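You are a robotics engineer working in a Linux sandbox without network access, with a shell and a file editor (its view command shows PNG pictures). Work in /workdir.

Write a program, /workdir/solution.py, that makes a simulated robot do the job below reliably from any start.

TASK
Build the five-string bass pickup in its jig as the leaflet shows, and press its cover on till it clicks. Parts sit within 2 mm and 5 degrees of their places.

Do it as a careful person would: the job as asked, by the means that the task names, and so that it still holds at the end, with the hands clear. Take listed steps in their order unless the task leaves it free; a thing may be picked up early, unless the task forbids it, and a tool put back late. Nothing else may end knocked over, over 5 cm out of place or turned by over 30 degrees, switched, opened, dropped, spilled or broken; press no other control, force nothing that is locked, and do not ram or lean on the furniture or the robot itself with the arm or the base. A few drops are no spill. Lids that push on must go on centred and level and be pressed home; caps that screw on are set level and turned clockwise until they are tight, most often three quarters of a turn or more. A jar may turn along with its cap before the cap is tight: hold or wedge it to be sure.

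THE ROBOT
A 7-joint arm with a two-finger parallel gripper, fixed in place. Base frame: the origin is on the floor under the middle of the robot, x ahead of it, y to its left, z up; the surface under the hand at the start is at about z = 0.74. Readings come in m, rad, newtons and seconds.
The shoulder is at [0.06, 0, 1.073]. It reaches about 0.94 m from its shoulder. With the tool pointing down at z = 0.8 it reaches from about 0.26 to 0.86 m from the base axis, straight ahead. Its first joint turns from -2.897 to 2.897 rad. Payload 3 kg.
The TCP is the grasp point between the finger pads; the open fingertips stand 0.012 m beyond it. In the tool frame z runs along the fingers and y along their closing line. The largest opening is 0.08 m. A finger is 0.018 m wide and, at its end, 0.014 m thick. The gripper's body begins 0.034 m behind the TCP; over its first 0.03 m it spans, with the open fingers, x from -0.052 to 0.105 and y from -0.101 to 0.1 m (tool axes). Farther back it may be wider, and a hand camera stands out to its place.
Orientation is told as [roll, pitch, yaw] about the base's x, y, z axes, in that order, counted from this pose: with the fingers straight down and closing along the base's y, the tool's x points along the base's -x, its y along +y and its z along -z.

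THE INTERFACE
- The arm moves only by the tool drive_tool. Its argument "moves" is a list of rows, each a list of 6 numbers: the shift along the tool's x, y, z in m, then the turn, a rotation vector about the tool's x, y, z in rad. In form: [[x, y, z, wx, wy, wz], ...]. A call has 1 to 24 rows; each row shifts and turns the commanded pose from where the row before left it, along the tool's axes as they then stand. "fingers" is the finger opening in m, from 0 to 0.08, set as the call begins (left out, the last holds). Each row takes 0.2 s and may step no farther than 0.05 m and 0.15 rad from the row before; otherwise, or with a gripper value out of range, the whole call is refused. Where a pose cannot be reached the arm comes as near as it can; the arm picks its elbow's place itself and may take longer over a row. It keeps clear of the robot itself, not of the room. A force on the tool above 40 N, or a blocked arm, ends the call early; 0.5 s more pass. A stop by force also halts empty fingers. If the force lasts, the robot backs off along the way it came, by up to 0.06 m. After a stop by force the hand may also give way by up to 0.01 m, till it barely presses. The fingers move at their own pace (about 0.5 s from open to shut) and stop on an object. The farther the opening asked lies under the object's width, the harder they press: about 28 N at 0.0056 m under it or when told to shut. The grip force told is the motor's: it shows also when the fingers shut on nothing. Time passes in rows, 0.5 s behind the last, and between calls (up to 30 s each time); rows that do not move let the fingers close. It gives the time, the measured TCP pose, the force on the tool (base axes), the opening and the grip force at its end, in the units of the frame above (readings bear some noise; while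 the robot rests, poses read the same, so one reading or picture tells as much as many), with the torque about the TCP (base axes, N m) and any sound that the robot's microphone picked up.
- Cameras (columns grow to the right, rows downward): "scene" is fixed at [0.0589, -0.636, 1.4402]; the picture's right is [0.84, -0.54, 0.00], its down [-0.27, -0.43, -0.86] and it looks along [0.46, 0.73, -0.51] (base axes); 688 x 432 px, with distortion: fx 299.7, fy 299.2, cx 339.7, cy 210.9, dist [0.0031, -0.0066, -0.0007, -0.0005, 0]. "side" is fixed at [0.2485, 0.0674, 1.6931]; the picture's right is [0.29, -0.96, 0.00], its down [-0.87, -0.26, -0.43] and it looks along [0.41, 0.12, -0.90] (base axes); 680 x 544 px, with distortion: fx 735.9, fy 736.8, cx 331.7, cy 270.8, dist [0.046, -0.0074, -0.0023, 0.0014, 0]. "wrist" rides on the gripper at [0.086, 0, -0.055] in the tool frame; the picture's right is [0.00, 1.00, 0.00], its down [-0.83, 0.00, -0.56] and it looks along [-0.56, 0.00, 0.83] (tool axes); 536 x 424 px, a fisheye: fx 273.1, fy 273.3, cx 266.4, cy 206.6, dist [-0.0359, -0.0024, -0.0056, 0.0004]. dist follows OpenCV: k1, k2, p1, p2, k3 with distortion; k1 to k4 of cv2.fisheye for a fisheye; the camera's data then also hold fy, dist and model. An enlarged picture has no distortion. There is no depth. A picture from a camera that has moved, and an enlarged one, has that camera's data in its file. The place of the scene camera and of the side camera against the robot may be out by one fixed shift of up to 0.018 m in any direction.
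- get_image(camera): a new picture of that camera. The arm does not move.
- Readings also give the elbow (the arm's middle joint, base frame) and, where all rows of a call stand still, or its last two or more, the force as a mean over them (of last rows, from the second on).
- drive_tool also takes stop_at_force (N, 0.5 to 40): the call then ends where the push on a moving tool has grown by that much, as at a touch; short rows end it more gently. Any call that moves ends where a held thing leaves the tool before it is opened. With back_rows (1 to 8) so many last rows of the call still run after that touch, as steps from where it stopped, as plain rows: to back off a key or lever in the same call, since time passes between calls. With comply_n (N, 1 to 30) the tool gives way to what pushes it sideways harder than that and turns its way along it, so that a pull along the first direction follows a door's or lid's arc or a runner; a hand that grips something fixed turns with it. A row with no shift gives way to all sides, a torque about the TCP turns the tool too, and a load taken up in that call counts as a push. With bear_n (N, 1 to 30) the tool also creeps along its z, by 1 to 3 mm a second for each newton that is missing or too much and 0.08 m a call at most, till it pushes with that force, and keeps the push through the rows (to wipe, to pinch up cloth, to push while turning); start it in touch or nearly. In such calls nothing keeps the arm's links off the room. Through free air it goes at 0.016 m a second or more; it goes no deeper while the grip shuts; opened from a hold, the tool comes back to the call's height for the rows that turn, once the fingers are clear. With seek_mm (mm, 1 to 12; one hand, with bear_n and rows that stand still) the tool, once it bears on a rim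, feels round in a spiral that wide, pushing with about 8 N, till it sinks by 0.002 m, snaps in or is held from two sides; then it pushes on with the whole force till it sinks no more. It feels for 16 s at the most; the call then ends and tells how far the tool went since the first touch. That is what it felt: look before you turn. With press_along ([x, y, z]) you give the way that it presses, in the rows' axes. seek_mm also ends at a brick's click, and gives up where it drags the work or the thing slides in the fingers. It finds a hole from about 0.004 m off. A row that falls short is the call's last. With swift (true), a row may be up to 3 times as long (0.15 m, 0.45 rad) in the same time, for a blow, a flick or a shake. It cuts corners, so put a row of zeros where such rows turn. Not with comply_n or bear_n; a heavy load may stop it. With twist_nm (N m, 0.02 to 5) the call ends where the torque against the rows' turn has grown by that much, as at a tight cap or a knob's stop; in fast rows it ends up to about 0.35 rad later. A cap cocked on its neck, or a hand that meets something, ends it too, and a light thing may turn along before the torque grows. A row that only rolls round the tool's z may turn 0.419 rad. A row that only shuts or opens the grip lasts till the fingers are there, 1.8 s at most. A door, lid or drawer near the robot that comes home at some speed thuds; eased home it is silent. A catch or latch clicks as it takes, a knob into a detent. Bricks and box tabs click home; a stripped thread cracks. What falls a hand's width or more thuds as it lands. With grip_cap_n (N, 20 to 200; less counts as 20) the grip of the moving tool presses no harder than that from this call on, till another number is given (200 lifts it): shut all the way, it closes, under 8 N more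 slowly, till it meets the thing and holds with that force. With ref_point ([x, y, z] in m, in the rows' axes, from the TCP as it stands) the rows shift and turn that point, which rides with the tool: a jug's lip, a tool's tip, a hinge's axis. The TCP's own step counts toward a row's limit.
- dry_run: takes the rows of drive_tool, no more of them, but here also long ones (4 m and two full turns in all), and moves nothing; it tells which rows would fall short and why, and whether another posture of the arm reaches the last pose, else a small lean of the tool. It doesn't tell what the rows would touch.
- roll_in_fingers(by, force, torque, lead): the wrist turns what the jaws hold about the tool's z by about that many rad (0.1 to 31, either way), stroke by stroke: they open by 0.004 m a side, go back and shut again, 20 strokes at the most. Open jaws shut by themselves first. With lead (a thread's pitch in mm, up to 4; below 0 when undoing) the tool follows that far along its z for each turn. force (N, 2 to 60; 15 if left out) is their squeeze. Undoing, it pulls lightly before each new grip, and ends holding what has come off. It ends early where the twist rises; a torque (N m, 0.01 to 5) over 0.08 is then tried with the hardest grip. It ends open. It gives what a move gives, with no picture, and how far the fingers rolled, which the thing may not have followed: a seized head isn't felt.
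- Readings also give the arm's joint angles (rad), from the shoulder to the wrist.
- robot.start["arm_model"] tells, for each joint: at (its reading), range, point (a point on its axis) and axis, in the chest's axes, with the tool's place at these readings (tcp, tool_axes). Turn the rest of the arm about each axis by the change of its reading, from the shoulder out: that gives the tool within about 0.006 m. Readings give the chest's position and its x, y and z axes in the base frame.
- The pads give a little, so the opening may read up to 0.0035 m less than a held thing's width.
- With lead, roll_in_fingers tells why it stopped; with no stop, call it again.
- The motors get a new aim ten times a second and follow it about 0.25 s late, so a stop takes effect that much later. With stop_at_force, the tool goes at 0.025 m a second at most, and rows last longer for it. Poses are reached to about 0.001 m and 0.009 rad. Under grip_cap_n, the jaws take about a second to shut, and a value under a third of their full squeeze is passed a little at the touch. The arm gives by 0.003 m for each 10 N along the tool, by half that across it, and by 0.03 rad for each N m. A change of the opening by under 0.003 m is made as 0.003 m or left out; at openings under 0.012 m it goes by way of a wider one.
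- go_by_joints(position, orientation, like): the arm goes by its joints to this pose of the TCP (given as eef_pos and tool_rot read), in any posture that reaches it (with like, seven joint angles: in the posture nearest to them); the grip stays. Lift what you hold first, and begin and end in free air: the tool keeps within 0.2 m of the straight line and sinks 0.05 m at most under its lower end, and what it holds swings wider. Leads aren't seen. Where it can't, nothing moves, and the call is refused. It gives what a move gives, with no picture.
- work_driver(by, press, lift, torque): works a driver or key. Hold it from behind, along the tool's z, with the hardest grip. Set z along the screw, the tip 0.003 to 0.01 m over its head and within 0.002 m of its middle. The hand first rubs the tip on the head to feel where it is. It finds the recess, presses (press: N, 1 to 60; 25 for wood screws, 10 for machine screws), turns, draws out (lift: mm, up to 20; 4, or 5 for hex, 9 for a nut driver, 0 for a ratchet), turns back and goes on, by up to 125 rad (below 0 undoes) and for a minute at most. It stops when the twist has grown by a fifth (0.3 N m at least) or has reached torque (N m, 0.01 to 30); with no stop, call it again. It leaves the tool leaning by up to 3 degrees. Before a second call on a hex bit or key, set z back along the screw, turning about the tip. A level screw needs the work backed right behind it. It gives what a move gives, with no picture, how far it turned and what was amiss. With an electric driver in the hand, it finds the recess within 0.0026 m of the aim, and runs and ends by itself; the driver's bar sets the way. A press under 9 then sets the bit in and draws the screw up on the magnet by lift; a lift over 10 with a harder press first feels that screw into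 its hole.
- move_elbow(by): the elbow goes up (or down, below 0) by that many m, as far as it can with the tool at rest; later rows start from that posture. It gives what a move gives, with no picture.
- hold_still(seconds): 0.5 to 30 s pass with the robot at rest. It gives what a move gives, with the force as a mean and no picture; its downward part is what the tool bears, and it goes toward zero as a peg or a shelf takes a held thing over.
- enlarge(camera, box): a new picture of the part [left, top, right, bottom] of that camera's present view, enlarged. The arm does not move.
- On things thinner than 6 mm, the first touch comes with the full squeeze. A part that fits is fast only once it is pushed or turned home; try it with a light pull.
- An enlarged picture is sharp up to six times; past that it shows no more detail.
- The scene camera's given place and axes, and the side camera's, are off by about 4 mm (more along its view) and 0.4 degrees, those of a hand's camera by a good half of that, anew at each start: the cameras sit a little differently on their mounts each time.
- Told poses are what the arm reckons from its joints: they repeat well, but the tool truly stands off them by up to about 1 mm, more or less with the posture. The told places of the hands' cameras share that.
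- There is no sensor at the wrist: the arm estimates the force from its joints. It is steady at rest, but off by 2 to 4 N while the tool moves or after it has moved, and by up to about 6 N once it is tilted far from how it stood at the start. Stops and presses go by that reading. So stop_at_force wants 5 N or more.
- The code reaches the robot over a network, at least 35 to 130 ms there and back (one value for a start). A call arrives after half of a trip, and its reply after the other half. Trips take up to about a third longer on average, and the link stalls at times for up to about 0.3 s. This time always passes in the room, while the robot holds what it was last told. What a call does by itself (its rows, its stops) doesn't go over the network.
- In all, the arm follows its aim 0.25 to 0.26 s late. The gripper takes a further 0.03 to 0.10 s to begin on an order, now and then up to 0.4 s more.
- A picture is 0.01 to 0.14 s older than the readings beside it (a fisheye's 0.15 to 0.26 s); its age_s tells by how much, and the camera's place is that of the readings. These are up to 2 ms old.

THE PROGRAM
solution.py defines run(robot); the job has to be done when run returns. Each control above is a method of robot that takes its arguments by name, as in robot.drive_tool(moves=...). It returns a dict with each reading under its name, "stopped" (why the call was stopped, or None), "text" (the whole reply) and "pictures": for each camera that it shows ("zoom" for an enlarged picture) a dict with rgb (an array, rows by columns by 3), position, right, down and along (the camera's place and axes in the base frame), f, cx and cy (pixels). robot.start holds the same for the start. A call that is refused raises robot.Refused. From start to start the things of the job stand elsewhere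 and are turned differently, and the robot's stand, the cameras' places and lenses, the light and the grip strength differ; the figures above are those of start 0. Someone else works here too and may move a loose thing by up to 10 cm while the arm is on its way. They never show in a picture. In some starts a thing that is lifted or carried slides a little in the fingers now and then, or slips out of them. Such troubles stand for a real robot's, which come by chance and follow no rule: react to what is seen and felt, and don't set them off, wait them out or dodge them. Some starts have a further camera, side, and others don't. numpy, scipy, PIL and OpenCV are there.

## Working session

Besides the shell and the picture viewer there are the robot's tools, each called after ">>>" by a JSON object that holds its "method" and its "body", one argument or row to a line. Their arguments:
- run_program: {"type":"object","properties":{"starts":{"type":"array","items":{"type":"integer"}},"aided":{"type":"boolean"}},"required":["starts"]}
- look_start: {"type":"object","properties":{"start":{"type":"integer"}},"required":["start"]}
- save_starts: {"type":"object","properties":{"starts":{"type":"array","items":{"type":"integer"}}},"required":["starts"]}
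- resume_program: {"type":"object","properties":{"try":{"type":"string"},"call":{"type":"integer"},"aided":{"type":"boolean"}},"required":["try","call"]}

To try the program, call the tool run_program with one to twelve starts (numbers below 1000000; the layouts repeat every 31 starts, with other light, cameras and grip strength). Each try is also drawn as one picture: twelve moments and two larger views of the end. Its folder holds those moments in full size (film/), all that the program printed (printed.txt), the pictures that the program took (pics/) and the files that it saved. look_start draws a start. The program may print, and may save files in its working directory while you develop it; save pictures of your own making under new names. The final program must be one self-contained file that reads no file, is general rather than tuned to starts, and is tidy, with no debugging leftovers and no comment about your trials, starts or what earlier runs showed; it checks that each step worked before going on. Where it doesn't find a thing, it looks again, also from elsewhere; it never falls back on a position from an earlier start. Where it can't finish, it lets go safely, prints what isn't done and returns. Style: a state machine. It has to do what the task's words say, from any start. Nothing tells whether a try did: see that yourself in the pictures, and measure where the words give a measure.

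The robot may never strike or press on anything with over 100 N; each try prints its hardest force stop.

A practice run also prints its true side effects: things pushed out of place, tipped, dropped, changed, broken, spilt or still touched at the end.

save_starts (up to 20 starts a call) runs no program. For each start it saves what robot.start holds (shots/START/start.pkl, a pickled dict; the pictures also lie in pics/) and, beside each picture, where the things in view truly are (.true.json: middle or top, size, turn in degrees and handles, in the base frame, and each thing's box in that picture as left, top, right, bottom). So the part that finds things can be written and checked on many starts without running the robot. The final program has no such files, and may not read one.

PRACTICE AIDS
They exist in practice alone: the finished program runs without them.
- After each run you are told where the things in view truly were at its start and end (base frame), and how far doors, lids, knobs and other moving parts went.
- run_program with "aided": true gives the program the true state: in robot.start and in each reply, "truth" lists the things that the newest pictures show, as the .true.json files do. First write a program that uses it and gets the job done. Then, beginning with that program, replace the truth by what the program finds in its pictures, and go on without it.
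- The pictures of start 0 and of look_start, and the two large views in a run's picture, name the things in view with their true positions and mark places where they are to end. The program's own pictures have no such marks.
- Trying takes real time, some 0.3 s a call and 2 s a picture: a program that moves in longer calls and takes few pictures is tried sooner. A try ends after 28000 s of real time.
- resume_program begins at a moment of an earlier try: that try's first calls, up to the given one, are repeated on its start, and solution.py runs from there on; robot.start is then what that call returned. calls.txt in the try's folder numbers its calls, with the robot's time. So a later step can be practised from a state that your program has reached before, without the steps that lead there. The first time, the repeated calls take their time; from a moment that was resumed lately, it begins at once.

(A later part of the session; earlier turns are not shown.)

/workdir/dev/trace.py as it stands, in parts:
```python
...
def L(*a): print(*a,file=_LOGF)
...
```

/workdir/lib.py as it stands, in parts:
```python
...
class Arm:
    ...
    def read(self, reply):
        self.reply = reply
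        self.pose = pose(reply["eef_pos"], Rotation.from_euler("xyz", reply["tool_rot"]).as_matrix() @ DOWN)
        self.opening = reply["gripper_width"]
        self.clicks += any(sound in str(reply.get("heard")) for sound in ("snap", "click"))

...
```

```bash
cd /workdir; cat src/g_things.py src/h_plan.py
```

```text
# ---------------------------------------------------------------- finding the things on the table

class Thing:
    """Something at a pose. The hand keeps the margin (in mm) away from its sides."""

    def __init__(self, kind, T, agreement=1.0, margin=2, on_table=False, built=False):
        self.kind, self.shape, self.T = kind, SHAPES[kind], T
        self.agreement, self.margin, self.on_table, self.built = agreement, margin, on_table, built
        self.middle = apply(T, self.shape.middle)
        self.corners = apply(T, self.shape.corners)
        self.close_views = []

    @cached_property
    def height_map(self):
        """The first cell and the heights of its upper side, in cells of a millimetre."""
        low = np.floor(self.corners.min(axis=0)[:2] / MM).astype(int) - self.margin - 1
        high = np.ceil(self.corners.max(axis=0)[:2] / MM).astype(int) + self.margin + 1
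        heights = self.shape.top(self.T, grid(low, high, 1) * MM).reshape(high[::-1] - low[::-1] + 1)
        disc = cv2.getStructuringElement(cv2.MORPH_ELLIPSE, (2 * self.margin + 1,) * 2)
        return low, cv2.dilate(heights.astype(np.float32), disc)

    def surface(self, step=2 * MM):
        return upper_side(self.shape, self.T, step)

    def overlap(self, other):
        """The share of this thing's underside that lies inside or under the other."""
        height = SIDES.get(self.kind, 12) * MM
        points = 2 * apply(self.T, Z * height / 2) - self.surface()
        return (other.shape.top(other.T, points[:, :2]) > points[:, 2] + max(0.42 * height, 4 * MM)).mean()

    def bears(self, other):
        """Whether the other thing lies over this one."""
        points = self.surface()
        return (other.shape.top(other.T, points[:, :2]) > points[:, 2] + 2 * MM).sum() >= 4


# The ways in which each kind shows from above: its warmth (log red over blue) and lightness against
# the table, the share of its upper side that has this colour, and its attitudes (lift in mm, pitch
# and roll in degrees).
Look = namedtuple("Look", "warmth lightness share attitudes")
FLAT = [(0, 0, 0), (7, 0, 0), (14, 0, 0)]
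LOOKS = {
    "tray": [Look((0.5, 1.3), (-1.3, 0.0), 0.4, FLAT[:1])],
    "holder": [Look((0.5, 1.3), (-1.3, 0.0), 0.4, FLAT[:1])],
    "plate": [Look((0.9, 2.5), (-1.0, 1.2), 0.4, FLAT + [(0, 10, 0), (0, -10, 0), (0, 0, 16), (0, 0, -16)])],
    "cover": [Look((0.15, 0.6), (-2.0, 0.0), 0.5, FLAT + [(0, 10, 0), (0, -10, 0)])],
    "coil": [Look((0.25, 0.9), (0.1, 1.5), 0.4, FLAT + [(0, 13, 0), (0, -13, 0), (3, 0, 20), (3, 0, -20)]),
             Look((1.1, 2.6), (-1.1, 0.6), 0.4, [(0, 0, 90), (7, 0, 90), (0, 10, 90), (0, -10, 90)])],
    "magnet": [Look((0.17, 0.42), (-1.0, 0.1), 0.6,
                    FLAT + [(0, 0, 90)] + [(0, pitch, 0) for pitch in (-25, -13, 13, 25)])],
    "pole": [Look((0.05, 0.7), (0.0, 1.5), 0.45, FLAT),
             Look((0.1, 0.7), (-0.5, 1.5), 0.6, [(lift, 90, 0) for lift in (0, 7, 14)])],
}
LEAST_AGREEMENT = {"tray": 0.35, "holder": 0.4, "plate": 0.4, "cover": 0.45, "coil": 0.48, "magnet": 0.5, "pole": 0.42}
LEAFLET_SLOPE = np.radians(62)


def gap_between(a, b):
    return norm(a.surface(5 * MM)[:, None, :2] - b.surface(5 * MM)[:, :2]).min()


def blockers_of(things):
    return [(thing.shape, thing.T) for thing in things]


def table_tone(views):
    return np.median(np.vstack([view.tones[::8, ::8].reshape(-1, 3) for view in views]), axis=0)


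def looks_like(look, tones):
    """Which tones (counted from the table's) suit the look."""
    warmth, lightness = tones[..., 0] - tones[..., 2], tones.mean(axis=-1)
    return ((look.warmth[0] < warmth) & (warmth < look.warmth[1])
            & (look.lightness[0] < lightness) & (lightness < look.lightness[1]))


def views_of(views, point, count=4):
    """The views that show a point best."""
    offsets = [np.abs(view.project(point) / view.size - 0.5).max() for view in views]
    return [views[i] for i in np.argsort(offsets)[:count] if offsets[i] < 0.5]


def canonical(kind, T):
    """The same body, with the axes chosen among those that its symmetry allows.

    z points up; for a thing on its side y does, and for a lying pole y is level."""
    shape, axes = SHAPES[kind], T[:3, :3]
    if kind == "pole":
        axis = axes[:, 2] * (1 if axes[2, 2] >= 0 else -1)
        level = unit(np.cross(axis, X if axis[2] > 0.99 else Z))
        axes = np.c_[np.cross(level, axis), level, axis]
    elif kind in ("coil", "magnet") and axes[2, 1] + axes[2, 2] < 0:
        axes = axes * [1, -1, -1]
    return pose(apply(T, shape.middle), axes) @ shift(*-shape.middle)


def settle_on_table(shape, T, table):
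    """The nearest pose in which the shape lies square on the table."""
    face = np.abs(T[2, :3]).argmax()
    up = T[:3, face] * np.sign(T[2, face])
    level = turn(unit(np.cross(up, Z)) * np.arccos(min(up[2], 1))) @ pose(axes=T[:3, :3])
    level = shift(*apply(T, shape.middle) - apply(level, shape.middle)) @ level
    return shift(z=table - apply(level, shape.corners)[:, 2].min()) @ level


def fit_thing(kind, guess, views, table, others, reaches=(5, 3, 2)):
    """Fits a thing freely, but takes it to lie square on the table if that suits the views nearly as well."""
    shape, blockers = SHAPES[kind], blockers_of(others)
    tilt = 0.15 if abs(guess[2, 2]) < 0.9 else 0.01
    turns = np.array([tilt, tilt, 0.001] if kind == "pole" else [0.15, 0.05, 0.05])
    T, agreement = fit(shape, guess, views, np.r_[[3 * MM] * 3, turns], reaches, blockers)
    T = canonical(kind, T)
    square = settle_on_table(shape, T, table)
    if norm(apply(square, shape.corners) - apply(T, shape.corners)).max() < 10 * MM:
        upright = np.abs(square[2, :3])
        firm = np.r_[(3 - 2.7 * upright) * MM, 0.001 + turns * upright]
        square, square_agreement = fit(shape, square, views, firm, reaches, blockers)
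        propped = heights_of(others, apply(T, shape.points)[:, :2], table).max() > table
        if square_agreement > (0.95 if propped else 0.75) * agreement:
            return Thing(kind, settle_on_table(shape, square, table), square_agreement, on_table=True)
    return Thing(kind, T, agreement)


def find_leaflet(views, jig):
    """The leaflet, which leans back behind the jig: found by the bright edge at its foot."""
    strip = apply(jig, [(x, y, 0) for x in (-0.45, 0.45) for y in (0.1, 0.4)])
    relief = Relief(views, strip.min(axis=0), strip.max(axis=0), jig[2, 3], levels=1)
    lightness = np.clip((relief.tones - table_tone(views)).mean(axis=-1), 0, 0.6)
    places = apply(jig, grid((-0.18, 0.15), (0.18, 0.34), 2 * MM) @ np.eye(2, 3))
    foot = np.linspace(-0.21, 0.21, 85)[:, None] * X
    ends = np.outer([1, -1], np.linspace(0.213, 0.24, 10)).reshape(-1, 1) * X + 2 * MM * Y
    best, leaflet = 0.2, None
    for yaw in yaw_of(jig) + np.radians(np.arange(-12, 12.1, 0.5)):
        bands = [apply(turn(Z * yaw), foot + Y * side * MM) for side in (-5, -2, 2, 5)]
        scores = [-0.5, -0.5, 0.5, 0.5] @ np.array([relief.gather(lightness, b, places).mean(axis=1) for b in bands])
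        scores -= 0.15 * relief.gather(lightness, apply(turn(Z * yaw), ends), places).mean(axis=1)
        if scores.max() > best:
            best = scores.max()
            leaflet = Thing("leaflet", flat_pose(*places[scores.argmax()], yaw) @ turn(X * LEAFLET_SLOPE), margin=6)
    return leaflet


def heights_of(things, places, table):
    """The height of what is uppermost over each place (x, y)."""
    heights = np.full(len(places), table)
    for thing in things:
        corners = thing.corners[:, :2]
        near = ((places >= corners.min(axis=0)) & (places <= corners.max(axis=0))).all(axis=1)
        if near.any():
            heights[near] = np.maximum(heights[near], thing.shape.top(thing.T, places[near]))
    return heights


def supported(thing, known, table):
    """Whether the thing comes down to the table or to a known thing; it may lie on a thin unknown one."""
    corners = thing.corners
    lowest = corners[:, 2].min()
    below = heights_of(known, thing.surface()[:, :2], table).max()
    return table - 4 * MM < lowest < below + (4 if thing.kind == "pole" else 13) * MM


def colour_share(thing, look, views, tone, others):
    """The share of the thing's upper side, as far as it shows, that has the look's colour."""
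    points = thing.surface(1 * MM if thing.kind == "pole" else 3 * MM)
    tones = []
    for view in views:
        pixels = view.project(points)
        columns, rows = pixels[view.inside(pixels) & ~view.hidden(points, blockers_of(others))].astype(int).T
        tones.append(view.tones[rows, columns] - tone)
    return looks_like(look, np.vstack(tones)).sum() / max(sum(map(len, tones)), len(points) / 2)


def guesses_of(kind, look, relief, tone, known, region):
    """Poses at which a thing with this look may lie, the likeliest first."""
    shape = SHAPES[kind]
    places = relief.places(np.ones(relief.size[::-1], bool), 1)[:, :2]
    floor = heights_of(known, places, relief.table).reshape(relief.size[::-1]) - relief.table
    levels = np.arange(len(relief.shown))[:, None, None] * relief.LEVEL
    suits = np.array([looks_like(look, tones - tone) for tones in relief.tones])
    suits &= relief.shown & ((levels > floor + 3 * MM) | (floor < MM))
    attitudes = [resting(shape, *attitude) for attitude in look.attitudes]
    if kind in SEATS:
        tops = {round(seat[2, 3] / MM) + SIDES[thing.kind] for thing in known if thing.built for seat in SEATS[thing.kind]}
        attitudes += [shift(z=top * MM) @ attitudes[0] for top in tops | {22}]
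    if kind == "pole":
        suits &= levels < cv2.dilate(floor, np.ones((5, 5))) + apply(attitudes[0], shape.corners)[:, 2].max() + 3 * MM
    mask = cv2.blur(suits[1:].any(axis=0).astype(np.float32), (5, 5) if kind == "pole" else (9, 9)) > 0.3
    places = relief.places(mask & region(places).reshape(mask.shape), 1 if kind == "pole" else 2)
    if kind != "pole":
        yaws, turns = range(0, 180, 4), [0.15, 0.08, 0.03] if len(attitudes) > 1 else [0, 0, 0.03]
    else:
        yaws, turns = ([0], [0, 0, 0]) if look.attitudes is FLAT else (range(0, 180, 15), [0.15, 0.05, 0])
    for guess in scan(relief, shape, attitudes, places, np.radians(yaws), 8 * MM, suits):
        yield climb(relief, shape, guess, np.array([0.003, 0.002, 0.003, *turns]))


def find_things(kind, wanted, relief, tone, known, region):
    """Up to so many things of a kind, besides the known ones."""
    found = []
    for look in LOOKS[kind]:
        others = known + found
        guesses = guesses_of(kind, look, relief, tone, others, region)
        for guess in itertools.islice(guesses, 12 + 3 * wanted if len(found) < wanted else 0):
            views = views_of(relief.views, apply(guess, SHAPES[kind].middle))
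            if not views:
                continue
            thing = fit_thing(kind, guess, views, relief.table, others)
            views = views_of(relief.views, thing.middle)
            if (views and thing.agreement > LEAST_AGREEMENT[kind] and supported(thing, known, relief.table)
                    and colour_share(thing, look, views, tone, others) > look.share
                    and all(thing.overlap(other) < 0.5 for other in known)):
                found = best_apart(found + [thing], relief.views)
    return found[:wanted]


def best_apart(things, views):
    """The things by falling merit, without those that are another reading of a better one."""
    def same(a, b):
        view = views_of(views, a.middle, 1)[0]
        hulls = [cv2.convexHull(view.project(thing.corners).astype(np.float32)) for thing in (a, b)]
        return cv2.intersectConvexConvex(*hulls)[0] > 0.45 * min(map(cv2.contourArea, hulls))

    kept = []
    for thing in sorted(things, key=lambda thing: -thing.agreement - 0.15 * thing.on_table):
        if not any(same(thing, other) for other in kept):
            kept.append(thing)
    return kept


# ---------------------------------------------------------------- room for the hand

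class Ground:
    """The heights of the table and of the things on it."""

    SPAN = 700

    def __init__(self, jig, things):
        self.table = jig[2, 3]
        self.low = np.round(jig[:2, 3] / MM).astype(int) - self.SPAN
        self.heights = np.full((2 * self.SPAN,) * 2, self.table, np.float32)
        for thing in things:
            low, patch = thing.height_map
            x, y = low - self.low
            window = self.heights[y:y + patch.shape[0], x:x + patch.shape[1]]
            np.maximum(window, patch, out=window)

    def cells(self, points):
        x, y = np.clip(np.rint(points[:, :2] / MM).astype(int) - self.low, 0, 2 * self.SPAN - 1).T
        return y, x

    def under(self, points):
        return self.heights[self.cells(points)]

    def room(self, points):
        """How far the points could sink before one of them touches."""
        return (points[:, 2] - self.under(points)).min()

    def hand_room(self, tool, opening):
        return self.room(apply(tool, hand_points(round(opening, 3))))


def lean_of(tool):
    return np.arccos(np.clip(-tool[2, 2], -1, 1))


def strain_of(tool):
    """A cost for poses that the arm takes less easily; infinite for those it cannot take."""
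    radius, _, _, twist, _, inward = to_polar(tool)
    if not in_range(tool, 4 * MM) or lean_of(tool) > 0.8 or inward > 0.25 + 2 * max(radius - 0.35, 0):
        return np.inf
    return 3 * lean_of(tool) + 0.3 * abs(twist - MID_TWIST) + 60 * max(0.02 - spare_reach(tool), 0)


def route(start, goal, ground, body):
    """Poses that take the body (points in the tool frame) up, across and to just above the goal."""
    a, b = to_polar(start), to_polar(goal)
    for rise, pull in sorted(itertools.product((0, -0.015, 0.03, 0.07, 0.13), (0, 0.05, 0.12, 0.2)), key=lambda way: norm(way)):
        vias = [from_polar([max(p[0] - back, min(p[0] + 0.02, 0.38)), p[1], max(p[2], ground.table + 0.08 + rise), *p[3:]])
                for p, back in ((a, 0), (a, pull), (b, pull), (b, 0))]
        across = [T for p, q in zip(vias, vias[1:]) for T in arc(p, q, 20 * MM)]
        least = min(12 * MM, *[ground.room(apply(T, body)) - 2 * MM for T in (vias[0], vias[-1])])
        if least > -2 * MM and all(spare_reach(T) > 0 and ground.room(apply(T, body)) > least for T in across):
            legs = [arc(p, q, 40 * MM) for p, q in zip(vias, vias[1:]) if not np.allclose(p, q)]
            return line(start, vias[0], 25 * MM) + [T for leg in [vias[:1], *legs] for T in leg + leg[-1:]]
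    raise Trouble("there is no clear way for the hand")


# ---------------------------------------------------------------- choosing grasps

# For each kind of part (mm): how deep the fingertips may go down its sides (the best first), how far
# above its seat it begins to enter, how far above its seat it may be let go, how well it has to be
# lined up, and the opening with which the fingertips press on it.
Handling = namedtuple("Handling", "depths entry drop play span")
HANDLING = {
    "plate": Handling((6, 4, 1.9), 7.0, 1.0, 0.7, 16),
    "magnet": Handling((5.2, 4.2, 3.4, 2.7), 4.4, 3.3, 0.35, 28),
    "coil": Handling((9, 6.5, 4.2, 3.2), 8.0, 5.5, 0.6, 50),
    "pole": Handling((7, 5.5), 12.0, 8.0, 0.35, 0),
    "cover": Handling((14, 10, 6), 23.0, 0.5, 0.6, 80),
}
RELEASE = 4 * MM
TIP_HALF = 6.5 * MM

# tool: where the hand shuts; opening: how it comes there; held: the part's pose in the tool frame.
Grasp = namedtuple("Grasp", "tool opening width held cost")
# tool: where the hand lets go; goal: the part's pose at rest; drop: how far above it that is.
Placing = namedtuple("Placing", "tool goal drop cost")


def is_toppled(thing):
    return thing.T[2, 2] < 0.7


def grasp_frame(thing):
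    """A frame in the middle of the part's upper side, x along it, with its length and its width."""
    length, width, height = thing.shape.high - thing.shape.low
    middle = thing.T @ shift(*thing.shape.middle)
    if not is_toppled(thing):
        return thing.T @ shift(z=SIDES[thing.kind] * MM), length, width
    if thing.kind == "pole":
        return middle @ turn(Y * np.pi / 2 * np.sign(thing.T[2, 0])) @ shift(z=width / 2), height, width
    return middle @ turn(-X * np.pi / 2) @ shift(z=width / 2), length, height


def fingertips_at(frame, x, y, depth, yaw, pitch):
    """The tool pose with the fingertips so deep under a place on the frame (in mm and degrees)."""
    yaw, pitch = np.radians([yaw, pitch])
    tip = frame @ shift(x * MM, y * MM, TIP_HALF * abs(np.sin(pitch)) - depth * MM)
    return tip @ turn(Z * yaw) @ turn(Y * pitch) @ pose(axes=DOWN) @ shift(z=-FINGERTIP)


def grasp_options(thing, easy):
    """(cost, width, x, y, depth, yaw, pitch) of the ways to take a part, the best first."""
    _, length, width = grasp_frame(thing)
    depths, yaws = HANDLING[thing.kind].depths, (0, 180)
    pitches = (-8, 0, 8) if easy else range(-32, 33, 8)
    offsets = [x for x in ((-16, 0, 16) if easy else range(-40, 41, 8)) if abs(x) * MM < length / 2 - 10 * MM]
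    lying_pole = thing.kind == "pole" and is_toppled(thing)
    if lying_pole:
        depths, offsets, pitches = (8.9, 7.2), (-6, -3, 0, 3, 6), (45,) if easy else (*pitches, 41, 45)
    elif thing.kind == "pole":
        offsets, yaws = (0,), range(0, 360, 15)
    elif is_toppled(thing):
        depths = (9, 6, 4)
    if easy:
        depths = depths[-1:] if thing.kind == "plate" else depths[:1]
    ways = [(abs(x) / 25, width, x, 0, yaw) for x in offsets for yaw in yaws]
    if lying_pole and not easy:
        ways += [(0.5 + abs(y) / 10, length, 0, y, yaw) for y in (0, -3, 3, -6, 6) for yaw in (90, 270)]
    return sorted((cost + abs(pitch) / 15 + 0.3 * rank, span, x, y, depth, yaw, pitch)
                  for (cost, span, x, y, yaw), pitch, (rank, depth) in itertools.product(ways, pitches, enumerate(depths)))


def way_in(tool):
    """The direction from which the hand comes down on a part: as upright as the fingers allow."""
    return unit(Z - tool[:3, 1] * tool[2, 1])


def grasps(thing, ground, easy=False):
    """Yields the grasps for which there is room, roughly the best first."""
    frame = grasp_frame(thing)[0]
    least_room = -0.7 * MM if thing.kind == "plate" else 0.3 * MM
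    gaps = (22,) if easy else (14, 9, 5)
    for cost, width, *place in grasp_options(thing, easy):
        tool = fingertips_at(frame, *place)
        cost += strain_of(tool)
        if cost == np.inf or ground.hand_room(tool, width) < least_room:
            continue
        above = shift(*way_in(tool) * 12 * MM) @ tool
        for gap in gaps:
            if all(ground.hand_room(T, width + gap * MM) > least_room for T in (tool, above)):
                yield Grasp(tool, width + gap * MM, width, inverse(tool) @ thing.T, cost + 10 / gap)
                break


def is_easy(kind, T, ground):
    """Whether a part that comes to rest at this pose has ample room to be taken."""
    thing = Thing(kind, canonical(kind, settle_on_table(SHAPES[kind], T, ground.table)))
    return ground.room(thing.surface()) > 1 * MM and any(grasps(thing, ground, easy=True))


def best_placing(held, width, goals, ground, most_drop):
    """The best way to bring a held part to one of the goals, or None."""
    best = None
    for goal in goals:
        tool = goal @ inverse(held)
        cost = strain_of(tool)
        if cost < (best.cost if best else np.inf):
            drop = max(0.0, 0.4 * MM - min(ground.hand_room(tool, width + gap) for gap in (0, RELEASE)))
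            if drop <= most_drop and (best is None or cost + 100 * drop < best.cost):
                best = Placing(shift(z=drop) @ tool, goal, drop, cost + 100 * drop)
    return best


def is_among(tool, tools):
    return any((np.abs(difference(tool, other)) < np.repeat([2 * MM, 0.06], 3)).all() for other in tools)


def best_grasp(options, placing_for, tried):
    """The best of the grasps after which placing_for(held, width) finds a placing, or None."""
    untried = (grasp for grasp in options if not is_among(grasp.tool, tried))
    pairs = ((grasp, placing_for(grasp.held, grasp.width)) for grasp in untried)
    good = (grasp._replace(cost=grasp.cost + placing.cost) for grasp, placing in pairs if placing)
    return min(itertools.islice(good, 50), key=lambda grasp: grasp.cost, default=None)


# ---------------------------------------------------------------- sliding and tipping a part

DRAG_STEP = 6 * MM


def presses(thing, ground):
    """(tool pose, opening) with which the fingertips rest on the part, one behind the other; the best first."""
    frame, length, _ = grasp_frame(thing)
    ways = [(0, HANDLING[thing.kind].span * MM, 0, 0)]
    ways += [(1 + abs(x) / 10 + abs(askew) / 15, 0, x, askew)
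             for x in (0, -12, 12, -22, 22) for askew in (0, -20, 20) if abs(x) * MM < length / 2]
    found = []
    for (cost, opening, x, askew), y, yaw, pitch in itertools.product(ways, (0, -4, 4), (90, 270), range(-40, 41, 5)):
        tool = fingertips_at(frame, x, y, 0, yaw + askew, pitch)
        cost += strain_of(tool) + abs(y) / 4
        if cost < np.inf and ground.hand_room(tool, opening) > 0:
            found.append((cost, tool, opening))
    return [way[1:] for way in sorted(found, key=lambda way: way[0])]


def drag_path(thing, tool, opening, ground):
    """The shortest way (level shifts) along which the part slides to where it is easy to take, or None."""
    underside = thing.surface(3 * MM) - Z * (SIDES[thing.kind] * MM - 2 * MM)
    underside[:, 2] = np.maximum(underside[:, 2], thing.corners[:, 2].min() + 2 * MM)

    def blocked(offset):
        points = underside + offset
        return (ground.under(points) > points[:, 2]).sum()

    queue, seen = [(0.0, [(0, 0)], blocked(0))], set()
    while queue:
        length, path, rubbing = heapq.heappop(queue)
        cell = path[-1]
        if cell in seen or len(path) > 26:
            continue
        seen.add(cell)
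        if rubbing == 0 and len(path) > 2 and is_easy(thing.kind, shift(*np.multiply(cell, DRAG_STEP)) @ thing.T, ground):
            return np.array(path[1:]) * DRAG_STEP
        for dx, dy in itertools.product((-1, 0, 1), repeat=2):
            following = (cell[0] + dx, cell[1] + dy)
            offset = np.r_[following, 0] * DRAG_STEP
            hand = shift(*offset) @ tool
            if (following not in seen and blocked(offset) <= rubbing and in_range(hand, 2 * MM)
                    and ground.hand_room(hand, opening) > 0):
                cost = length + np.hypot(dx, dy) + 0.05 * blocked(offset)
                heapq.heappush(queue, (cost, path + [following], blocked(offset)))
    return None


def tipping_path(thing, ground):
    """For a part on its side: (tool poses, opening) with which the sloping fingertips bear on an upper
    edge and lean it over, till the part's foot slides out from under it. None if there is no room."""
    _, height, thickness = thing.shape.high - thing.shape.low
    opening, found = 20 * MM, []
    for side, facing, slope in itertools.product((0, np.pi), (0, np.pi), np.radians((24, 16))):
        pivot = flat_pose(*thing.middle[:2], ground.table, yaw_of(thing.T) + side) @ shift(y=thickness / 2)
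        fingers = turn(-X * slope) @ turn(Z * (np.pi / 2 + facing)) @ pose(axes=DOWN) @ shift(z=-FINGERTIP)
        tools = [pivot @ shift(0, 0.55 * height * np.sin(angle), height * np.cos(angle)) @ fingers
                 for angle in np.radians(range(0, 49, 4))]
        landing = apply(pivot, grid((-0.052, -thickness - height / 2), (0.052, height + 4 * MM), 2 * MM) @ np.eye(2, 3))
        if ground.under(landing).max() < ground.table + MM and all(ground.hand_room(T, opening) > MM for T in tools):
            found.append((max(map(strain_of, tools)) - 10 * slope, tools))
    cost, tools = min(found, key=lambda way: way[0], default=(np.inf, None))
    return (tools, opening) if cost < np.inf else None
```

```bash
cd /workdir; cat dev/trace.py dev/tools.py dev/show.py dev/mk_resume.py build.py; ls runs | tail -30
```

```text
import time as _t, traceback as _tb, sys as _sys
_LOGF=open('log.txt','w',buffering=1)
def L(*a): print(*a,file=_LOGF)
_JOB=[None]; _CALLS=[0]
def _wrap_state(name):
    f=getattr(Job,name)
    def g(self):
        _JOB[0]=self; t0=_t.process_time()
        L(f'== {name} call{_CALLS[0]} t{self.arm.reply["clock"]:.0f}', (self.plan.part.kind if self.plan else ''))
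        try: r=f(self)
        except Trouble as e:
            L('   TROUBLE',e); print(f'T[{name} c{_CALLS[0]}] {str(e)[:70]}'); raise
        except Exception as e:
            L(_tb.format_exc()); print('EXC',name,repr(e)[:200]); _dump(); raise
        b=self.bench
        if name=='locate': L('   jig',pstr(b.jig),'mount',dstr(self.eye.told_mount,self.eye.mount))
        if name=='survey':
            for t in b.stands+b.leaflet+b.loose: L('   ',t.kind,t.middle*1e3,f'{t.agreement:.2f}',t.on_table,'toppled' if is_toppled(t) else '')
        if name=='choose' and self.plan and r is not State.FINISH:
            p=self.plan; L('   ',p.state.name,p.then,p.part.kind,p.part.middle*1e3,f'{_t.process_time()-t0:.1f}s')
            if p.state is State.PICK: L('    held',pstr(p.way.held@pose(axes=DOWN)),'open',round(p.way.opening*1e3))
        if name in('drag','tip','set_down','press'): print(f'{name}({self.plan.part.kind})',end=' ')
        if name=='finish': _dump(); print(f'calls {_CALLS[0]} clock {self.arm.reply["clock"]:.0f} clicks {self.arm.clicks}')
        return r
    setattr(Job,name,g)
for _s in State:
    if _s is not State.END: _wrap_state(_s.name.lower())
def _dump():
    j=_JOB[0]
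    if j and j.bench: _pk.dump(dict(jig=j.bench.jig,told=j.eye.told_mount,mount=j.eye.mount),open('cal.pkl','wb'))
_vinit2=View.__init__
def _vi2(self,picture,eye,opening):
    _vinit2(self,picture,eye,opening); _LOG[-1]=None; _CALLS[0]+=1
    p=dict(picture); p['rgb']=cv2.imencode('.jpg',picture['rgb'],[cv2.IMWRITE_JPEG_QUALITY,97])[1]
    _pk.dump((p,opening,eye.told_mount,eye.mount),open(f'v{self.n:03d}.pkl','wb'))
View.__init__=_vi2
_read=Arm.read
def _rd(self,reply):
    _read(self,reply); _CALLS[0]+=1
    extra={k:v for k,v in reply.items() if k not in ('pictures','text','stopped','eef_pos','tool_rot','wrist_force','ft_torque','gripper_width','finger_force','clock') and 'joint' not in k and 'chest' not in k and 'elbow' not in k and k not in('arm_model','mean force','stops so far') and not (k.startswith('stopped in') and 'as was asked' in str(v))}
    if extra or 'click' in reply.get('text','') or 'thud' in reply.get('text',''): L('      EXTRA',str(extra)[:200],reply['wrist_force'],self.pose[:3,3]*1e3)
Arm.read=_rd
_feel=Arm.feel
def _fl(self,goal,force=6):
    r=_feel(self,goal,force); L('      feel',force,r,'left',(goal-self.pose)[:3,3]*1e3,'F',np.array(self.reply['wrist_force'])); return r
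Arm.feel=_fl
_fing=Arm.fingers
def _fg(self,opening):
    _fing(self,opening); L(f'      fingers {opening*1e3:.1f} -> {self.opening*1e3:.1f} z {self.pose[2,3]*1e3:.1f} grip {self.reply["finger_force"]}')
Arm.fingers=_fg
_bf=best_fit
def best_fit(kind,guess,views,spread,doubt,blockers,steps=((0,)*6,),enough=0.7):
    T,q=_bf(kind,guess,views,spread,doubt,blockers,steps,enough)
    L(f'      fit {kind} v{[v.n for v in views]} {dstr(guess,T)} {q:.2f}')
    for v in views[-1:]: _pk.dump((kind,guess,T,v.tool,[(k,B) for sh,B in blockers for k in SHAPES if SHAPES[k] is sh]),open(f'v{v.n:03d}.pkl','ab'))
    return T,q
_sa=seen_again
def seen_again(part,guess,views,bench):
    t=_sa(part,guess,views,bench); view=views[-1]; L(f'      seen {part.kind} v{view.n} {(t.middle-part.middle)*1e3} {t.agreement:.2f} {t.on_table} tilt {np.degrees(np.arccos(min(1,t.T[2,2]))):.1f}')
    _pk.dump((part.kind,part.T,t.T,view.tool,[]),open(f'v{view.n:03d}.pkl','ab')); return t
_centre=Job.centre
def _ce(self,target):
    c=_CALLS[0]; _centre(self,target); L(f'      centred in {_CALLS[0]-c}:',dstr(target,self.arm.pose@self.held)); self._target=target
Job.centre=_ce
_lg=Job.let_go
def _lg2(self):
    if self.held is not None and hasattr(self,'_target'): L('      let go at',dstr(shift(z=-(HANDLING[self.plan.part.kind].entry+3)*MM)@self._target,self.arm.pose@self.held))
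    _lg(self)
Job.let_go=_lg2
MOST_SETBACKS=7
MOST_STEPS=190
import pickle as _pk
np.set_printoptions(precision=2,suppress=True,linewidth=200)
def draw(view, items, scale=1.5, gamma=0.6, blockers=()):
    im=cv2.resize((255*(view.rgb[...,::-1]/255)**gamma).astype(np.uint8),None,fx=scale,fy=scale,interpolation=cv2.INTER_CUBIC)
    cols=[(0,255,0),(0,0,255),(255,0,255),(0,255,255),(255,255,0),(255,128,0)]
    for k,(sh,T) in enumerate(items):
        i=sh.visible(apply(inverse(T),view.camera[:3,3])); P=apply(T,sh.points[i])
        if sh is not view.hand: P=P[~view.hidden(P,[it for j,it in enumerate(items) if j!=k and it[0] is not view.hand])]
        for u in view.project(P):
            x,y=((u+0.5)*scale-0.5).round().astype(int)
            if 0<=x<im.shape[1] and 0<=y<im.shape[0]: im[y,x]=cols[k%6]
    return im
def pstr(T):
    return f"{T[:3,3]*1e3} rot {Rotation.from_matrix(T[:3,:3]).as_euler('xyz',degrees=True)}"
def dstr(A,B):
    d=difference(A,B); return f"{d[:3]*1e3} {np.degrees(d[3:])}"
_LOG=[]
_vinit=View.__init__
def _vi(self,picture,eye,opening):
    _vinit(self,picture,eye,opening); self.picture=picture; self.opening=opening; self.n=len(_LOG); _LOG.append(self)
View.__init__=_vi
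def save_views(extra=None):
    if _LOG:
        e=_LOG[0].eye
        _pk.dump(dict(told=e.told_mount,mount=e.mount,views=[(v.picture,v.opening) for v in _LOG],extra=extra),open('views.pkl','wb'))
def load_views(d):
    D=_pk.load(open(d+'/views.pkl','rb'))
    class E: pass
    e=E(); e.told_mount=D['told']; e.mount=D['mount']; _LOG.clear()
    return e,[View(p,e,o) for p,o in D['views']],D['extra']
"""python dev/show.py rundir n [n...] -> v/a.png"""
exec(open('lib.py').read()); exec(open('dev/tools.py').read())
import sys
def load(d,n):
    f=open(f'{d}/v{int(n):03d}.pkl','rb'); p,op,told,mount=_pk.load(f); p['rgb']=cv2.imdecode(p['rgb'],1)
    class E: pass
    e=E(); e.told_mount=told; e.mount=mount; v=View(p,e,op); fits=[]
    while True:
        try: fits.append(_pk.load(f))
        except EOFError: break
    return v,fits
if __name__=='__main__':
    ims=[]
    for n in sys.argv[2:]:
        plain=n.endswith('p'); v,fits=load(sys.argv[1],n.rstrip('p'))
        if fits: v.tool=fits[-1][3]
        im=draw(v,[] if plain else [(SHAPES[k],T) for k,g,T,_,_ in fits],scale=1.0 if len(sys.argv)>4 else 1.4)
        cv2.putText(im,n,(5,20),0,0.7,(255,255,255),2); ims.append(im)
    H=max(i.shape[0] for i in ims); W=max(i.shape[1] for i in ims); c=min(len(ims),2 if len(ims)<5 else 3)
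    out=np.zeros((H*-(-len(ims)//c),W*c,3),np.uint8)
    for k,i in enumerate(ims): out[k//c*H:k//c*H+i.shape[0],k%c*W:k%c*W+i.shape[1]]=i
    cv2.imwrite('v/a.png',out)
"""python dev/mk_resume.py rundir "built expr" experiment.py -> solution.py"""
import sys,pickle,subprocess,numpy as np
cal=pickle.load(open(sys.argv[1]+'/cal.pkl','rb'))
txt=f'''
_CAL_JIG=np.array({cal['jig'].tolist()}); _CAL_MOUNT=np.array({cal['mount'].tolist()})
_BUILT={sys.argv[2]}
def resumed(robot):
    robot.start.setdefault('pictures',{{}}); robot.start['pictures']=robot.get_image(camera='wrist')['pictures']
    job=Job(robot); job.eye.mount=_CAL_MOUNT; job.bench=Bench(_CAL_JIG)
    for k,n in _BUILT.items():
        for i in range(n): job.bench.build(k,i)
    return job
def carry_on(job,state,steps=60,until=None):
    for step in range(steps):
        try: state=getattr(job,state.name.lower())()
        except (Trouble,job.arm.robot.Refused) as trouble:
            job.setbacks.append(str(trouble)); state=State.END if state is State.FINISH else State.RECOVER
        if state is State.END or (until and until(job,state)): break
    return state
'''
open('v/_resume.py','w').write(txt)
subprocess.run(['python','build.py','dev/tools.py','dev/trace.py','v/_resume.py',sys.argv[3]],check=True)
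"""python build.py [dev-file ...] : src/*.py (+ dev files) -> solution.py"""
import sys,glob
txt=''.join(open(f).read() for f in sorted(glob.glob('src/*.py')))
open('lib.py','w').write(txt)
for f in sys.argv[1:]: txt+='\n\n'+open(f).read()
if len(sys.argv)>1 and sys.argv[1]!='-': open('solution.py','w').write(txt)
compile(txt,'solution.py','exec')
021_start140
021_start149
021_start151
022_start136
023_start133
023_start136
023_start169
023_start174
023_start176
023_start180
024_start176
025_start176
026_start189
026_start190
026_start191
026_start192
026_start193
026_start194
026_start196
026_start197
026_start199
026_start201
026_start203
026_start204
027_start190
027_start193
027_start194
027_start197
027_start199
027_start206
```

```bash
cd /workdir; grep -n "== set_down" runs/027_start193/log.txt; n=$(grep -n "== set_down" runs/027_start193/log.txt | head -1 | cut -d: -f1); sed -n "$((n-62)),$((n+50))p" runs/027_start193/log.txt | cut -c1-170
```

```text
394:== set_down call454 t752 pole
    held [ 3.25  0.   23.33] rot [ -8.16  13.81 -30.99] open 24
== pick call386 t651 pole
      fit pole v[84] [ 0.04 -0.12 -0.74] [ 0. -0.  0.] 0.60
      feel 6 False left [ 0.24 -0.41 -0.75] F [ 0.9 -0.4  1.9]
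      fingers 0.0 -> 7.5 z 762.6 grip 30.9
== insert call393 t663 pole
      fit pole v[85] [-0.02  0.25 -0.79] [-0.14  0.24  0.  ] 0.71
      fit jig v[85] [ 0.06 -0.06  0.16] [-0.13 -0.02 -0.13] 0.66
      fit coil v[85] [ 0.3   0.49 -0.01] [ 0.02  0.01 -0.12] 0.62
      fit pole v[86] [-0.04  0.24 -0.79] [-0.27  0.14  0.  ] 0.68
      fit jig v[86] [ 0.09 -0.13  0.19] [-0.12 -0.02 -0.14] 0.65
      fit coil v[86] [ 0.27  0.55 -0.03] [ 0.01  0.02 -0.09] 0.60
      centred in 2: [ 0.21 -0.32  0.09] [-1.24  0.37 -0.15]
      feel 6 True left [ 0.    0.2  -3.74] F [ 1.2 -1.   3.3]
      let go at [ 0.14 -0.43  3.59] [-1.24  0.37 -0.15]
      fingers 13.5 -> 13.6 z 797.1 grip 0.1
== choose call405 t682 pole
    PICK State.INSERT pole [ 791.03 -477.67  747.77] 0.1s
    held [ 7.92  0.   24.67] rot [-17.35  27.32 -34.25] open 24
== examine call405 t682 pole
      seen pole v87 [ 0.15  0.55 -0.  ] 0.64 True tilt 0.0
== choose call409 t688 pole
    PICK State.INSERT pole [ 791.18 -477.11  747.77] 0.1s
    held [ 7.92 -0.   24.67] rot [-17.35  27.32 -34.25] open 24
== pick call409 t688 pole
      fit pole v[88] [ 0.24 -0.11 -0.67] [-0.  0. -0.] 0.62
      feel 6 False left [ 0.41 -0.25 -0.38] F [ 0.4 -1.1  0.6]
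      fingers 0.0 -> 8.1 z 760.0 grip 30.9
== insert call417 t702 pole
      fit pole v[89] [ 3.38 -1.79  1.56] [-3.43 -6.39  0.02] 0.57
      fit jig v[89] [0.03 0.04 0.46] [ 0.05  0.14 -0.05] 0.65
      fit coil v[89] [ 0.1   0.76 -0.04] [-0.01  0.02 -0.1 ] 0.47
      fit pole v[90] [ 3.62 -1.72  1.63] [-2.99 -7.05  0.08] 0.53
      fit jig v[90] [-0.07  0.11  0.03] [-0.    0.13 -0.06] 0.69
      fit coil v[90] [ 0.21  0.49 -0.  ] [ 0.    0.01 -0.04] 0.47
      centred in 0: [0.27 0.17 0.47] [ 0.19 -0.74  0.21]
      feel 6 True left [ -0.1   -0.4  -11.38] F [ 0.8 -0.8  2.3]
      fit pole v[91] [ 3.34 -1.62  1.51] [-4.25 -6.82 -0.02] 0.54
      fit jig v[91] [-0.25  0.13  0.1 ] [ 0.03  0.11 -0.06] 0.69
      fit coil v[91] [ 0.18  0.56 -0.03] [ 0.    0.01 -0.1 ] 0.48
      centred in 1: [ 0.05 -0.27 -0.02] [0.15 0.07 0.17]
      feel 6 True left [  0.6    0.4  -11.29] F [ 1.7 -0.9  2.5]
      fit pole v[92] [ 3.36 -1.65  1.43] [-3.98 -7.36  0.02] 0.50
      fit jig v[92] [-0.3  -0.07  0.18] [-0.02  0.11 -0.01] 0.70
      fit coil v[92] [ 0.24  0.54 -0.  ] [-0.01  0.02  0.03] 0.47
      centred in 2: [0.28 0.13 0.28] [-0.61  0.72 -0.48]
      feel 6 True left [  0.3    0.4  -10.89] F [ 2.3 -1.   2.7]
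      fit pole v[93] [ 3.56 -1.71  1.62] [-3.12 -6.5   0.05] 0.51
      fit jig v[93] [-0.12  0.15 -0.04] [ 0.01  0.11 -0.05] 0.70
      fit coil v[93] [ 0.25  0.61 -0.02] [-0.01  0.01 -0.02] 0.48
      centred in 3: [-0.07  0.37  0.14] [0.65 0.26 0.12]
      feel 6 True left [ -0.2   -0.4  -11.45] F [ 1.  -0.5  1.2]
      fit pole v[94] [ 3.35 -1.6   1.44] [-3.35 -7.46  0.07] 0.51
      fit jig v[94] [0.01 0.17 0.05] [ 0.01  0.11 -0.07] 0.69
      fit coil v[94] [ 0.2   0.66 -0.02] [-0.01  0.01 -0.03] 0.47
      centred in 1: [-0.27 -0.04  0.92] [0.17 0.04 0.17]
      feel 6 True left [  0.     0.1  -10.92] F [ 1.9 -0.2  1.9]
      fit pole v[95] [ 3.34 -1.62  1.51] [-3.72 -7.64  0.05] 0.53
      fit jig v[95] [-0.16  0.13  0.22] [ 0.    0.11 -0.05] 0.67
      fit coil v[95] [ 0.16  0.66 -0.04] [-0.01  0.01 -0.06] 0.47
      centred in 2: [ 0.17 -0.28  0.5 ] [-3.54 -1.41 -0.88]
      feel 6 True left [  0.1    0.   -11.11] F [ 1.4 -1.9  2.1]
== set_down call454 t752 pole
      feel 6 True left [-0.4   0.65 -6.94] F [ 1.2 -0.4  1.8]
      let go at [-277.11  -17.25  -30.77] [ -0.26   0.08 -14.73]
      fingers 13.5 -> 13.3 z 762.1 grip 0.1
== choose call461 t767 pole
    PICK State.INSERT pole [ 402.27 -465.33  747.77] 0.3s
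    held [ 0.  0. 22.] rot [  0.   0. -15.] open 24
== examine call461 t767 pole
      seen pole v96 [-5.55 -0.31  0.  ] 0.52 True tilt 0.0
      seen pole v97 [-5.65 -0.3   0.  ] 0.55 True tilt 0.0
== choose call469 t780 pole
    PICK State.INSERT pole [ 396.62 -465.63  747.77] 0.3s
    held [ 0.  0. 22.] rot [  0.   0. -15.] open 24
== pick call469 t780 pole
      fit pole v[98] [ 0.01  0.05 -0.11] [-0. -0. -0.] 0.58
      feel 6 False left [-0.38 -0.28  0.76] F [ 1.  -1.4  1.2]
      fingers 0.0 -> 8.4 z 760.4 grip 30.7
== insert call476 t795 pole
      fit pole v[99] [0.09 0.11 0.55] [-0.2  -0.14  0.  ] 0.74
      fit jig v[99] [ 0.14 -0.    0.3 ] [-0.08 -0.04 -0.1 ] 0.66
      fit coil v[99] [0.39 0.4  0.06] [ 0.03 -0.02 -0.06] 0.67
      fit pole v[100] [-0.08  0.22  0.44] [0.21 0.41 0.  ] 0.74
      fit jig v[100] [ 0.22 -0.05  0.09] [-0.07 -0.05 -0.1 ] 0.68
      fit coil v[100] [0.39 0.39 0.05] [ 0.03 -0.02 -0.05] 0.65
      centred in 4: [0.24 0.07 0.39] [-1.05 -0.17 -0.15]
      feel 6 True left [ 0.    0.3  -5.34] F [ 0.9 -0.6  0.5]
      let go at [ 0.07 -0.25  8.39] [-1.05 -0.17 -0.15]
      fingers 13.5 -> 13.6 z 799.4 grip 0.0
== choose call490 t815 pole
    PICK State.INSERT pole [ 475.68 -579.27  747.77] 0.3s
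    held [-0.  0. 22.] rot [  0.   0. -15.] open 24
== examine call490 t815 pole
      seen pole v101 [ 0.13  0.1  -0.  ] 0.61 True tilt 0.0
== choose call494 t821 pole
    PICK State.INSERT pole [ 475.81 -579.18  747.77] 0.3s
    held [ 0.  0. 22.] rot [  0.   0. -15.] open 24
== pick call494 t821 pole
      fit pole v[102] [-0.23 -0.08 -0.28] [-0. -0.  0.] 0.59
      feel 6 False left [ 0.38  0.34 -0.31] F [ 2.2 -0.3  1. ]
      fingers 0.0 -> 8.1 z 761.3 grip 31.5
== insert call502 t836 pole
      fit pole v[103] [-0.18 -0.21 -3.77] [-1.65 -0.39 -0.  ] 0.62
      fit jig v[103] [-0.1   0.18  0.27] [ 0.01  0.05 -0.03] 0.68
      fit coil v[103] [ 0.47  0.29 -0.02] [ 0.02 -0.03 -0.07] 0.65
      fit pole v[104] [-0.15 -0.17 -3.8 ] [-1.59 -0.34 -0.  ] 0.63
      fit jig v[104] [0.1  0.02 0.38] [-0.04  0.03 -0.04] 0.67
      fit coil v[104] [ 0.5   0.24 -0.  ] [ 0.02 -0.02 -0.08] 0.66
      centred in 1: [ 0.18 -0.13  0.36] [-0.05 -0.04 -0.  ]
      feel 6 True left [-0.2   0.2  -5.48] F [ 2.9 -0.2  2.6]
      let go at [ 0.11 -0.41  3.86] [-0.05 -0.04 -0.  ]
      fingers 13.5 -> 13.3 z 799.3 grip 0.1
```

```bash
cd /workdir; python dev/show.py runs/027_start193 89 89p 91 91p
```

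```text
(no output)
```

View /workdir/v/a.png

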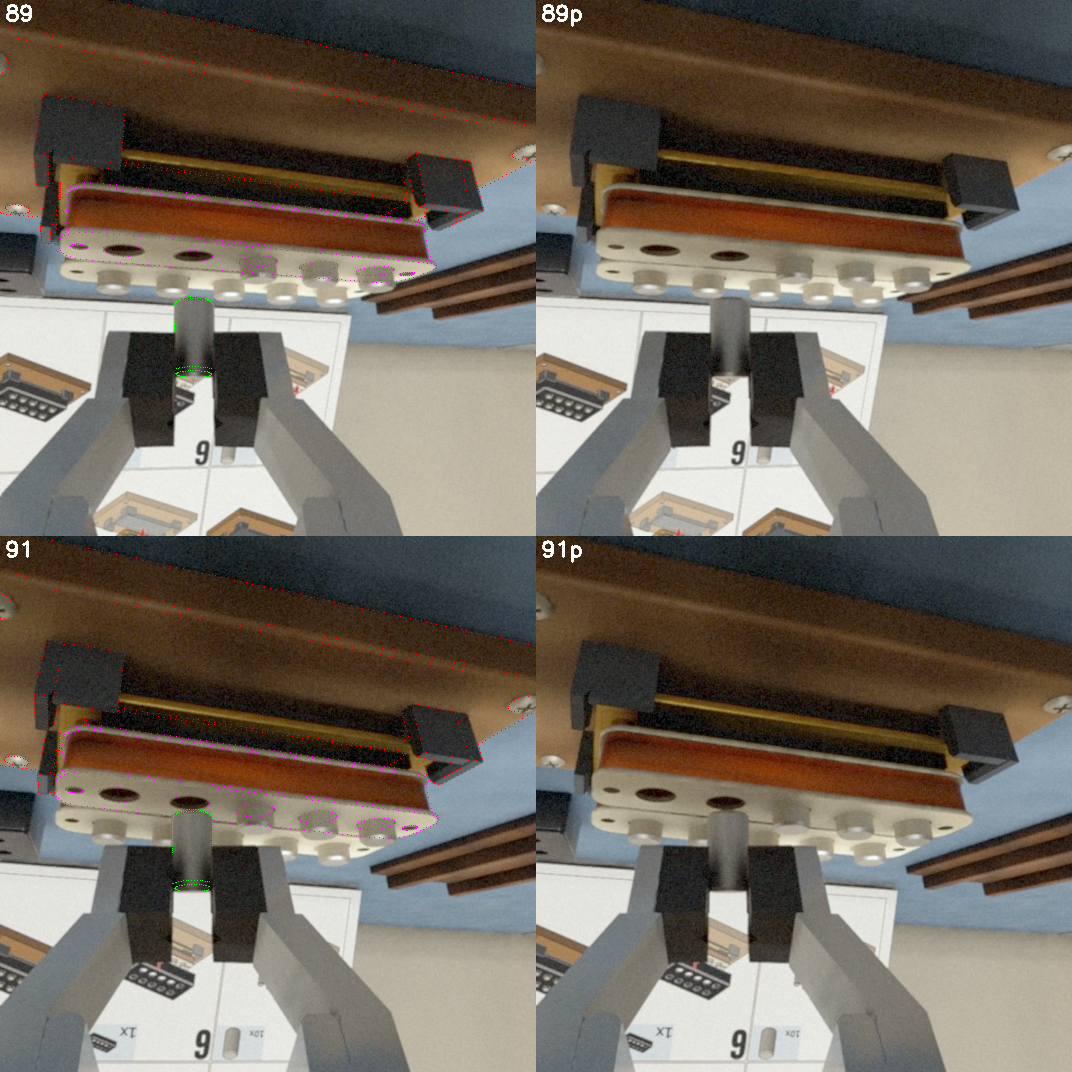

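```bash
cd /workdir; cat > dev/t_stats.py <<'E'
import sys,re,glob,numpy as np
from scipy.spatial.transform import Rotation
rows=[]
for d in sorted(glob.glob('runs/02[3-9]*')+glob.glob('runs/0[3-9]*')):
    try: L=open(d+'/log.txt').read().split('\n')
    except: continue
    held=None; i=0
    while i<len(L):
        l=L[i]
        if l.startswith('    held'):
            a=[float(x) for x in re.findall(r'-?\d+\.?\d*',l)]; held=a
        if l.startswith('== insert'):
            kind=l.split()[-1]; j=i+1; fits=[]; feels=0
            while j<len(L) and not L[j].startswith('=='):
                if L[j].strip().startswith('fit '+kind) and not (kind=='plate' and False): fits.append([float(x) for x in re.findall(r'-?\d+\.?\d*',L[j])][1:])
                if 'feel' in L[j]: feels+=1
                j+=1
            nxt=L[j].split()[1] if j<len(L) else ''
            R=Rotation.from_euler('xyz',held[3:6],degrees=True).as_matrix()
            pitch=np.degrees(np.arctan2(R[0,2],R[2,2]))
            rows.append((d[5:],kind,pitch,feels,nxt,fits[0] if fits else None))
        i+=1
from collections import Counter
for kind in ('plate','magnet','coil','pole','cover'):
    r=[x for x in rows if x[1]==kind]; print(kind,len(r),sorted(Counter(x[3] for x in r).items()),Counter(x[4] for x in r))
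print(Counter(round(x[2]) for x in rows if x[1]=='pole'))
for x in rows:
    if x[3]!=1 or x[4] in('set_down','recover') or (x[1]=='pole' and x[5] and (np.hypot(*x[5][:2])>0.9 or np.hypot(*x[5][3:5])>3)): print(x[0],x[1],round(x[2]),x[3],x[4],x[5])
E
python dev/t_stats.py
```

```text
plate 22 [(0, 1), (1, 21)] Counter({'check': 21, 'recover': 1})
magnet 46 [(0, 2), (1, 39), (2, 1), (3, 1), (4, 1), (6, 2)] Counter({'check': 42, 'set_down': 2, 'recover': 1, '': 1})
coil 42 [(0, 2), (1, 39), (2, 1)] Counter({'check': 40, 'set_down': 2})
pole 193 [(0, 1), (1, 187), (2, 1), (3, 1), (6, 3)] Counter({'choose': 171, 'check': 19, 'set_down': 2, 'recover': 1})
cover 18 [(1, 17), (2, 1)] Counter({'press': 18})
Counter({0: 173, 8: 9, 24: 5, 16: 4, 32: 1, -24: 1})
023_start133 pole 0 1 choose [0.49, 1.2, -0.4, -0.44, 0.1, 0.0, 0.71]
023_start133 pole 0 1 choose [0.52, 1.21, -0.17, 0.08, -0.11, 0.0, 0.77]
023_start133 pole 0 1 choose [0.18, 1.23, -0.41, -0.17, 0.26, -0.0, 0.8]
023_start133 pole 0 1 choose [1.0, 1.56, -4.13, -8.5, 2.69, -0.03, 0.54]
023_start133 pole 0 1 choose [1.3, 2.75, -4.37, -1.05, 0.0, -0.0, 0.51]
023_start136 pole 0 1 choose [0.01, 1.07, 0.39, 0.64, 0.18, 0.0, 0.83]
023_start136 pole 0 1 check [0.6, 0.79, -0.33, 0.42, -0.69, 0.0, 0.8]
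023_start169 plate 0 0 recover None
023_start174 pole 0 6 set_down [-3.46, 1.16, 1.5, -0.56, 1.96, 0.0, 0.58]
023_start176 pole 0 1 choose [-0.95, -0.35, -0.73, -1.85, 2.77, 0.0, 0.81]
023_start176 pole 8 2 choose [-0.03, 0.39, -0.24, 0.96, -0.25, -0.0, 0.79]
023_start176 pole 0 1 choose [1.33, 0.52, -2.11, -0.44, 1.37, -0.0, 0.6]
023_start180 pole 0 1 choose [0.51, 1.04, -0.24, 0.07, -0.07, 0.0, 0.84]
023_start180 pole 0 1 choose [0.95, 0.43, -0.17, -0.07, 0.14, -0.0, 0.89]
023_start180 pole 0 1 choose [1.34, 0.12, -2.34, 0.2, 1.74, -0.0, 0.65]
026_start192 magnet 0 0 recover None
026_start192 coil 0 2 check [-0.51, -0.29, 0.32, 0.31, 0.64, -0.08, 0.7]
026_start196 magnet 8 2 check [1.46, -0.12, -1.24, -0.02, 0.01, -0.09, 0.82]
026_start196 pole 24 1 choose [2.35, 3.42, -1.98, 9.3, -6.11, -0.06, 0.61]
026_start197 magnet 0 3 check [1.7, 0.27, -0.81, 0.95, -0.51, 0.22, 0.84]
026_start197 magnet 0 0  None
026_start201 magnet 0 6 set_down [1.01, -0.02, 0.53, -0.3, -0.37, -0.2, 0.89]
026_start201 coil 0 0 set_down [4.41, -0.37, 0.39, -0.88, 2.45, -0.52, 0.63]
026_start201 pole 0 6 choose [0.01, 0.25, 0.26, -0.29, -0.01, 0.0, 0.87]
026_start201 pole 0 3 choose [-0.14, 0.51, 0.54, 0.09, 0.04, -0.0, 0.81]
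027_start193 pole 32 6 set_down [3.38, -1.79, 1.56, -3.43, -6.39, 0.02, 0.57]
027_start197 magnet 0 6 set_down [-0.67, 0.06, 1.26, 0.63, -1.28, 0.14, 0.86]
027_start197 coil 0 0 set_down [-0.25, 0.15, 2.19, -0.09, 0.3, 0.35, 0.77]
027_start199 magnet 24 4 check [0.39, -0.01, 0.93, 0.2, 0.27, -0.35, 0.81]
027_start199 pole 0 0 recover None
027_start206 pole 0 1 choose [-0.0, 0.28, 1.33, 4.65, 0.68, -0.0, 0.54]
027_start206 cover 0 2 press [-0.12, -0.05, 0.28, -0.08, 0.02, 0.14, 0.74]
```

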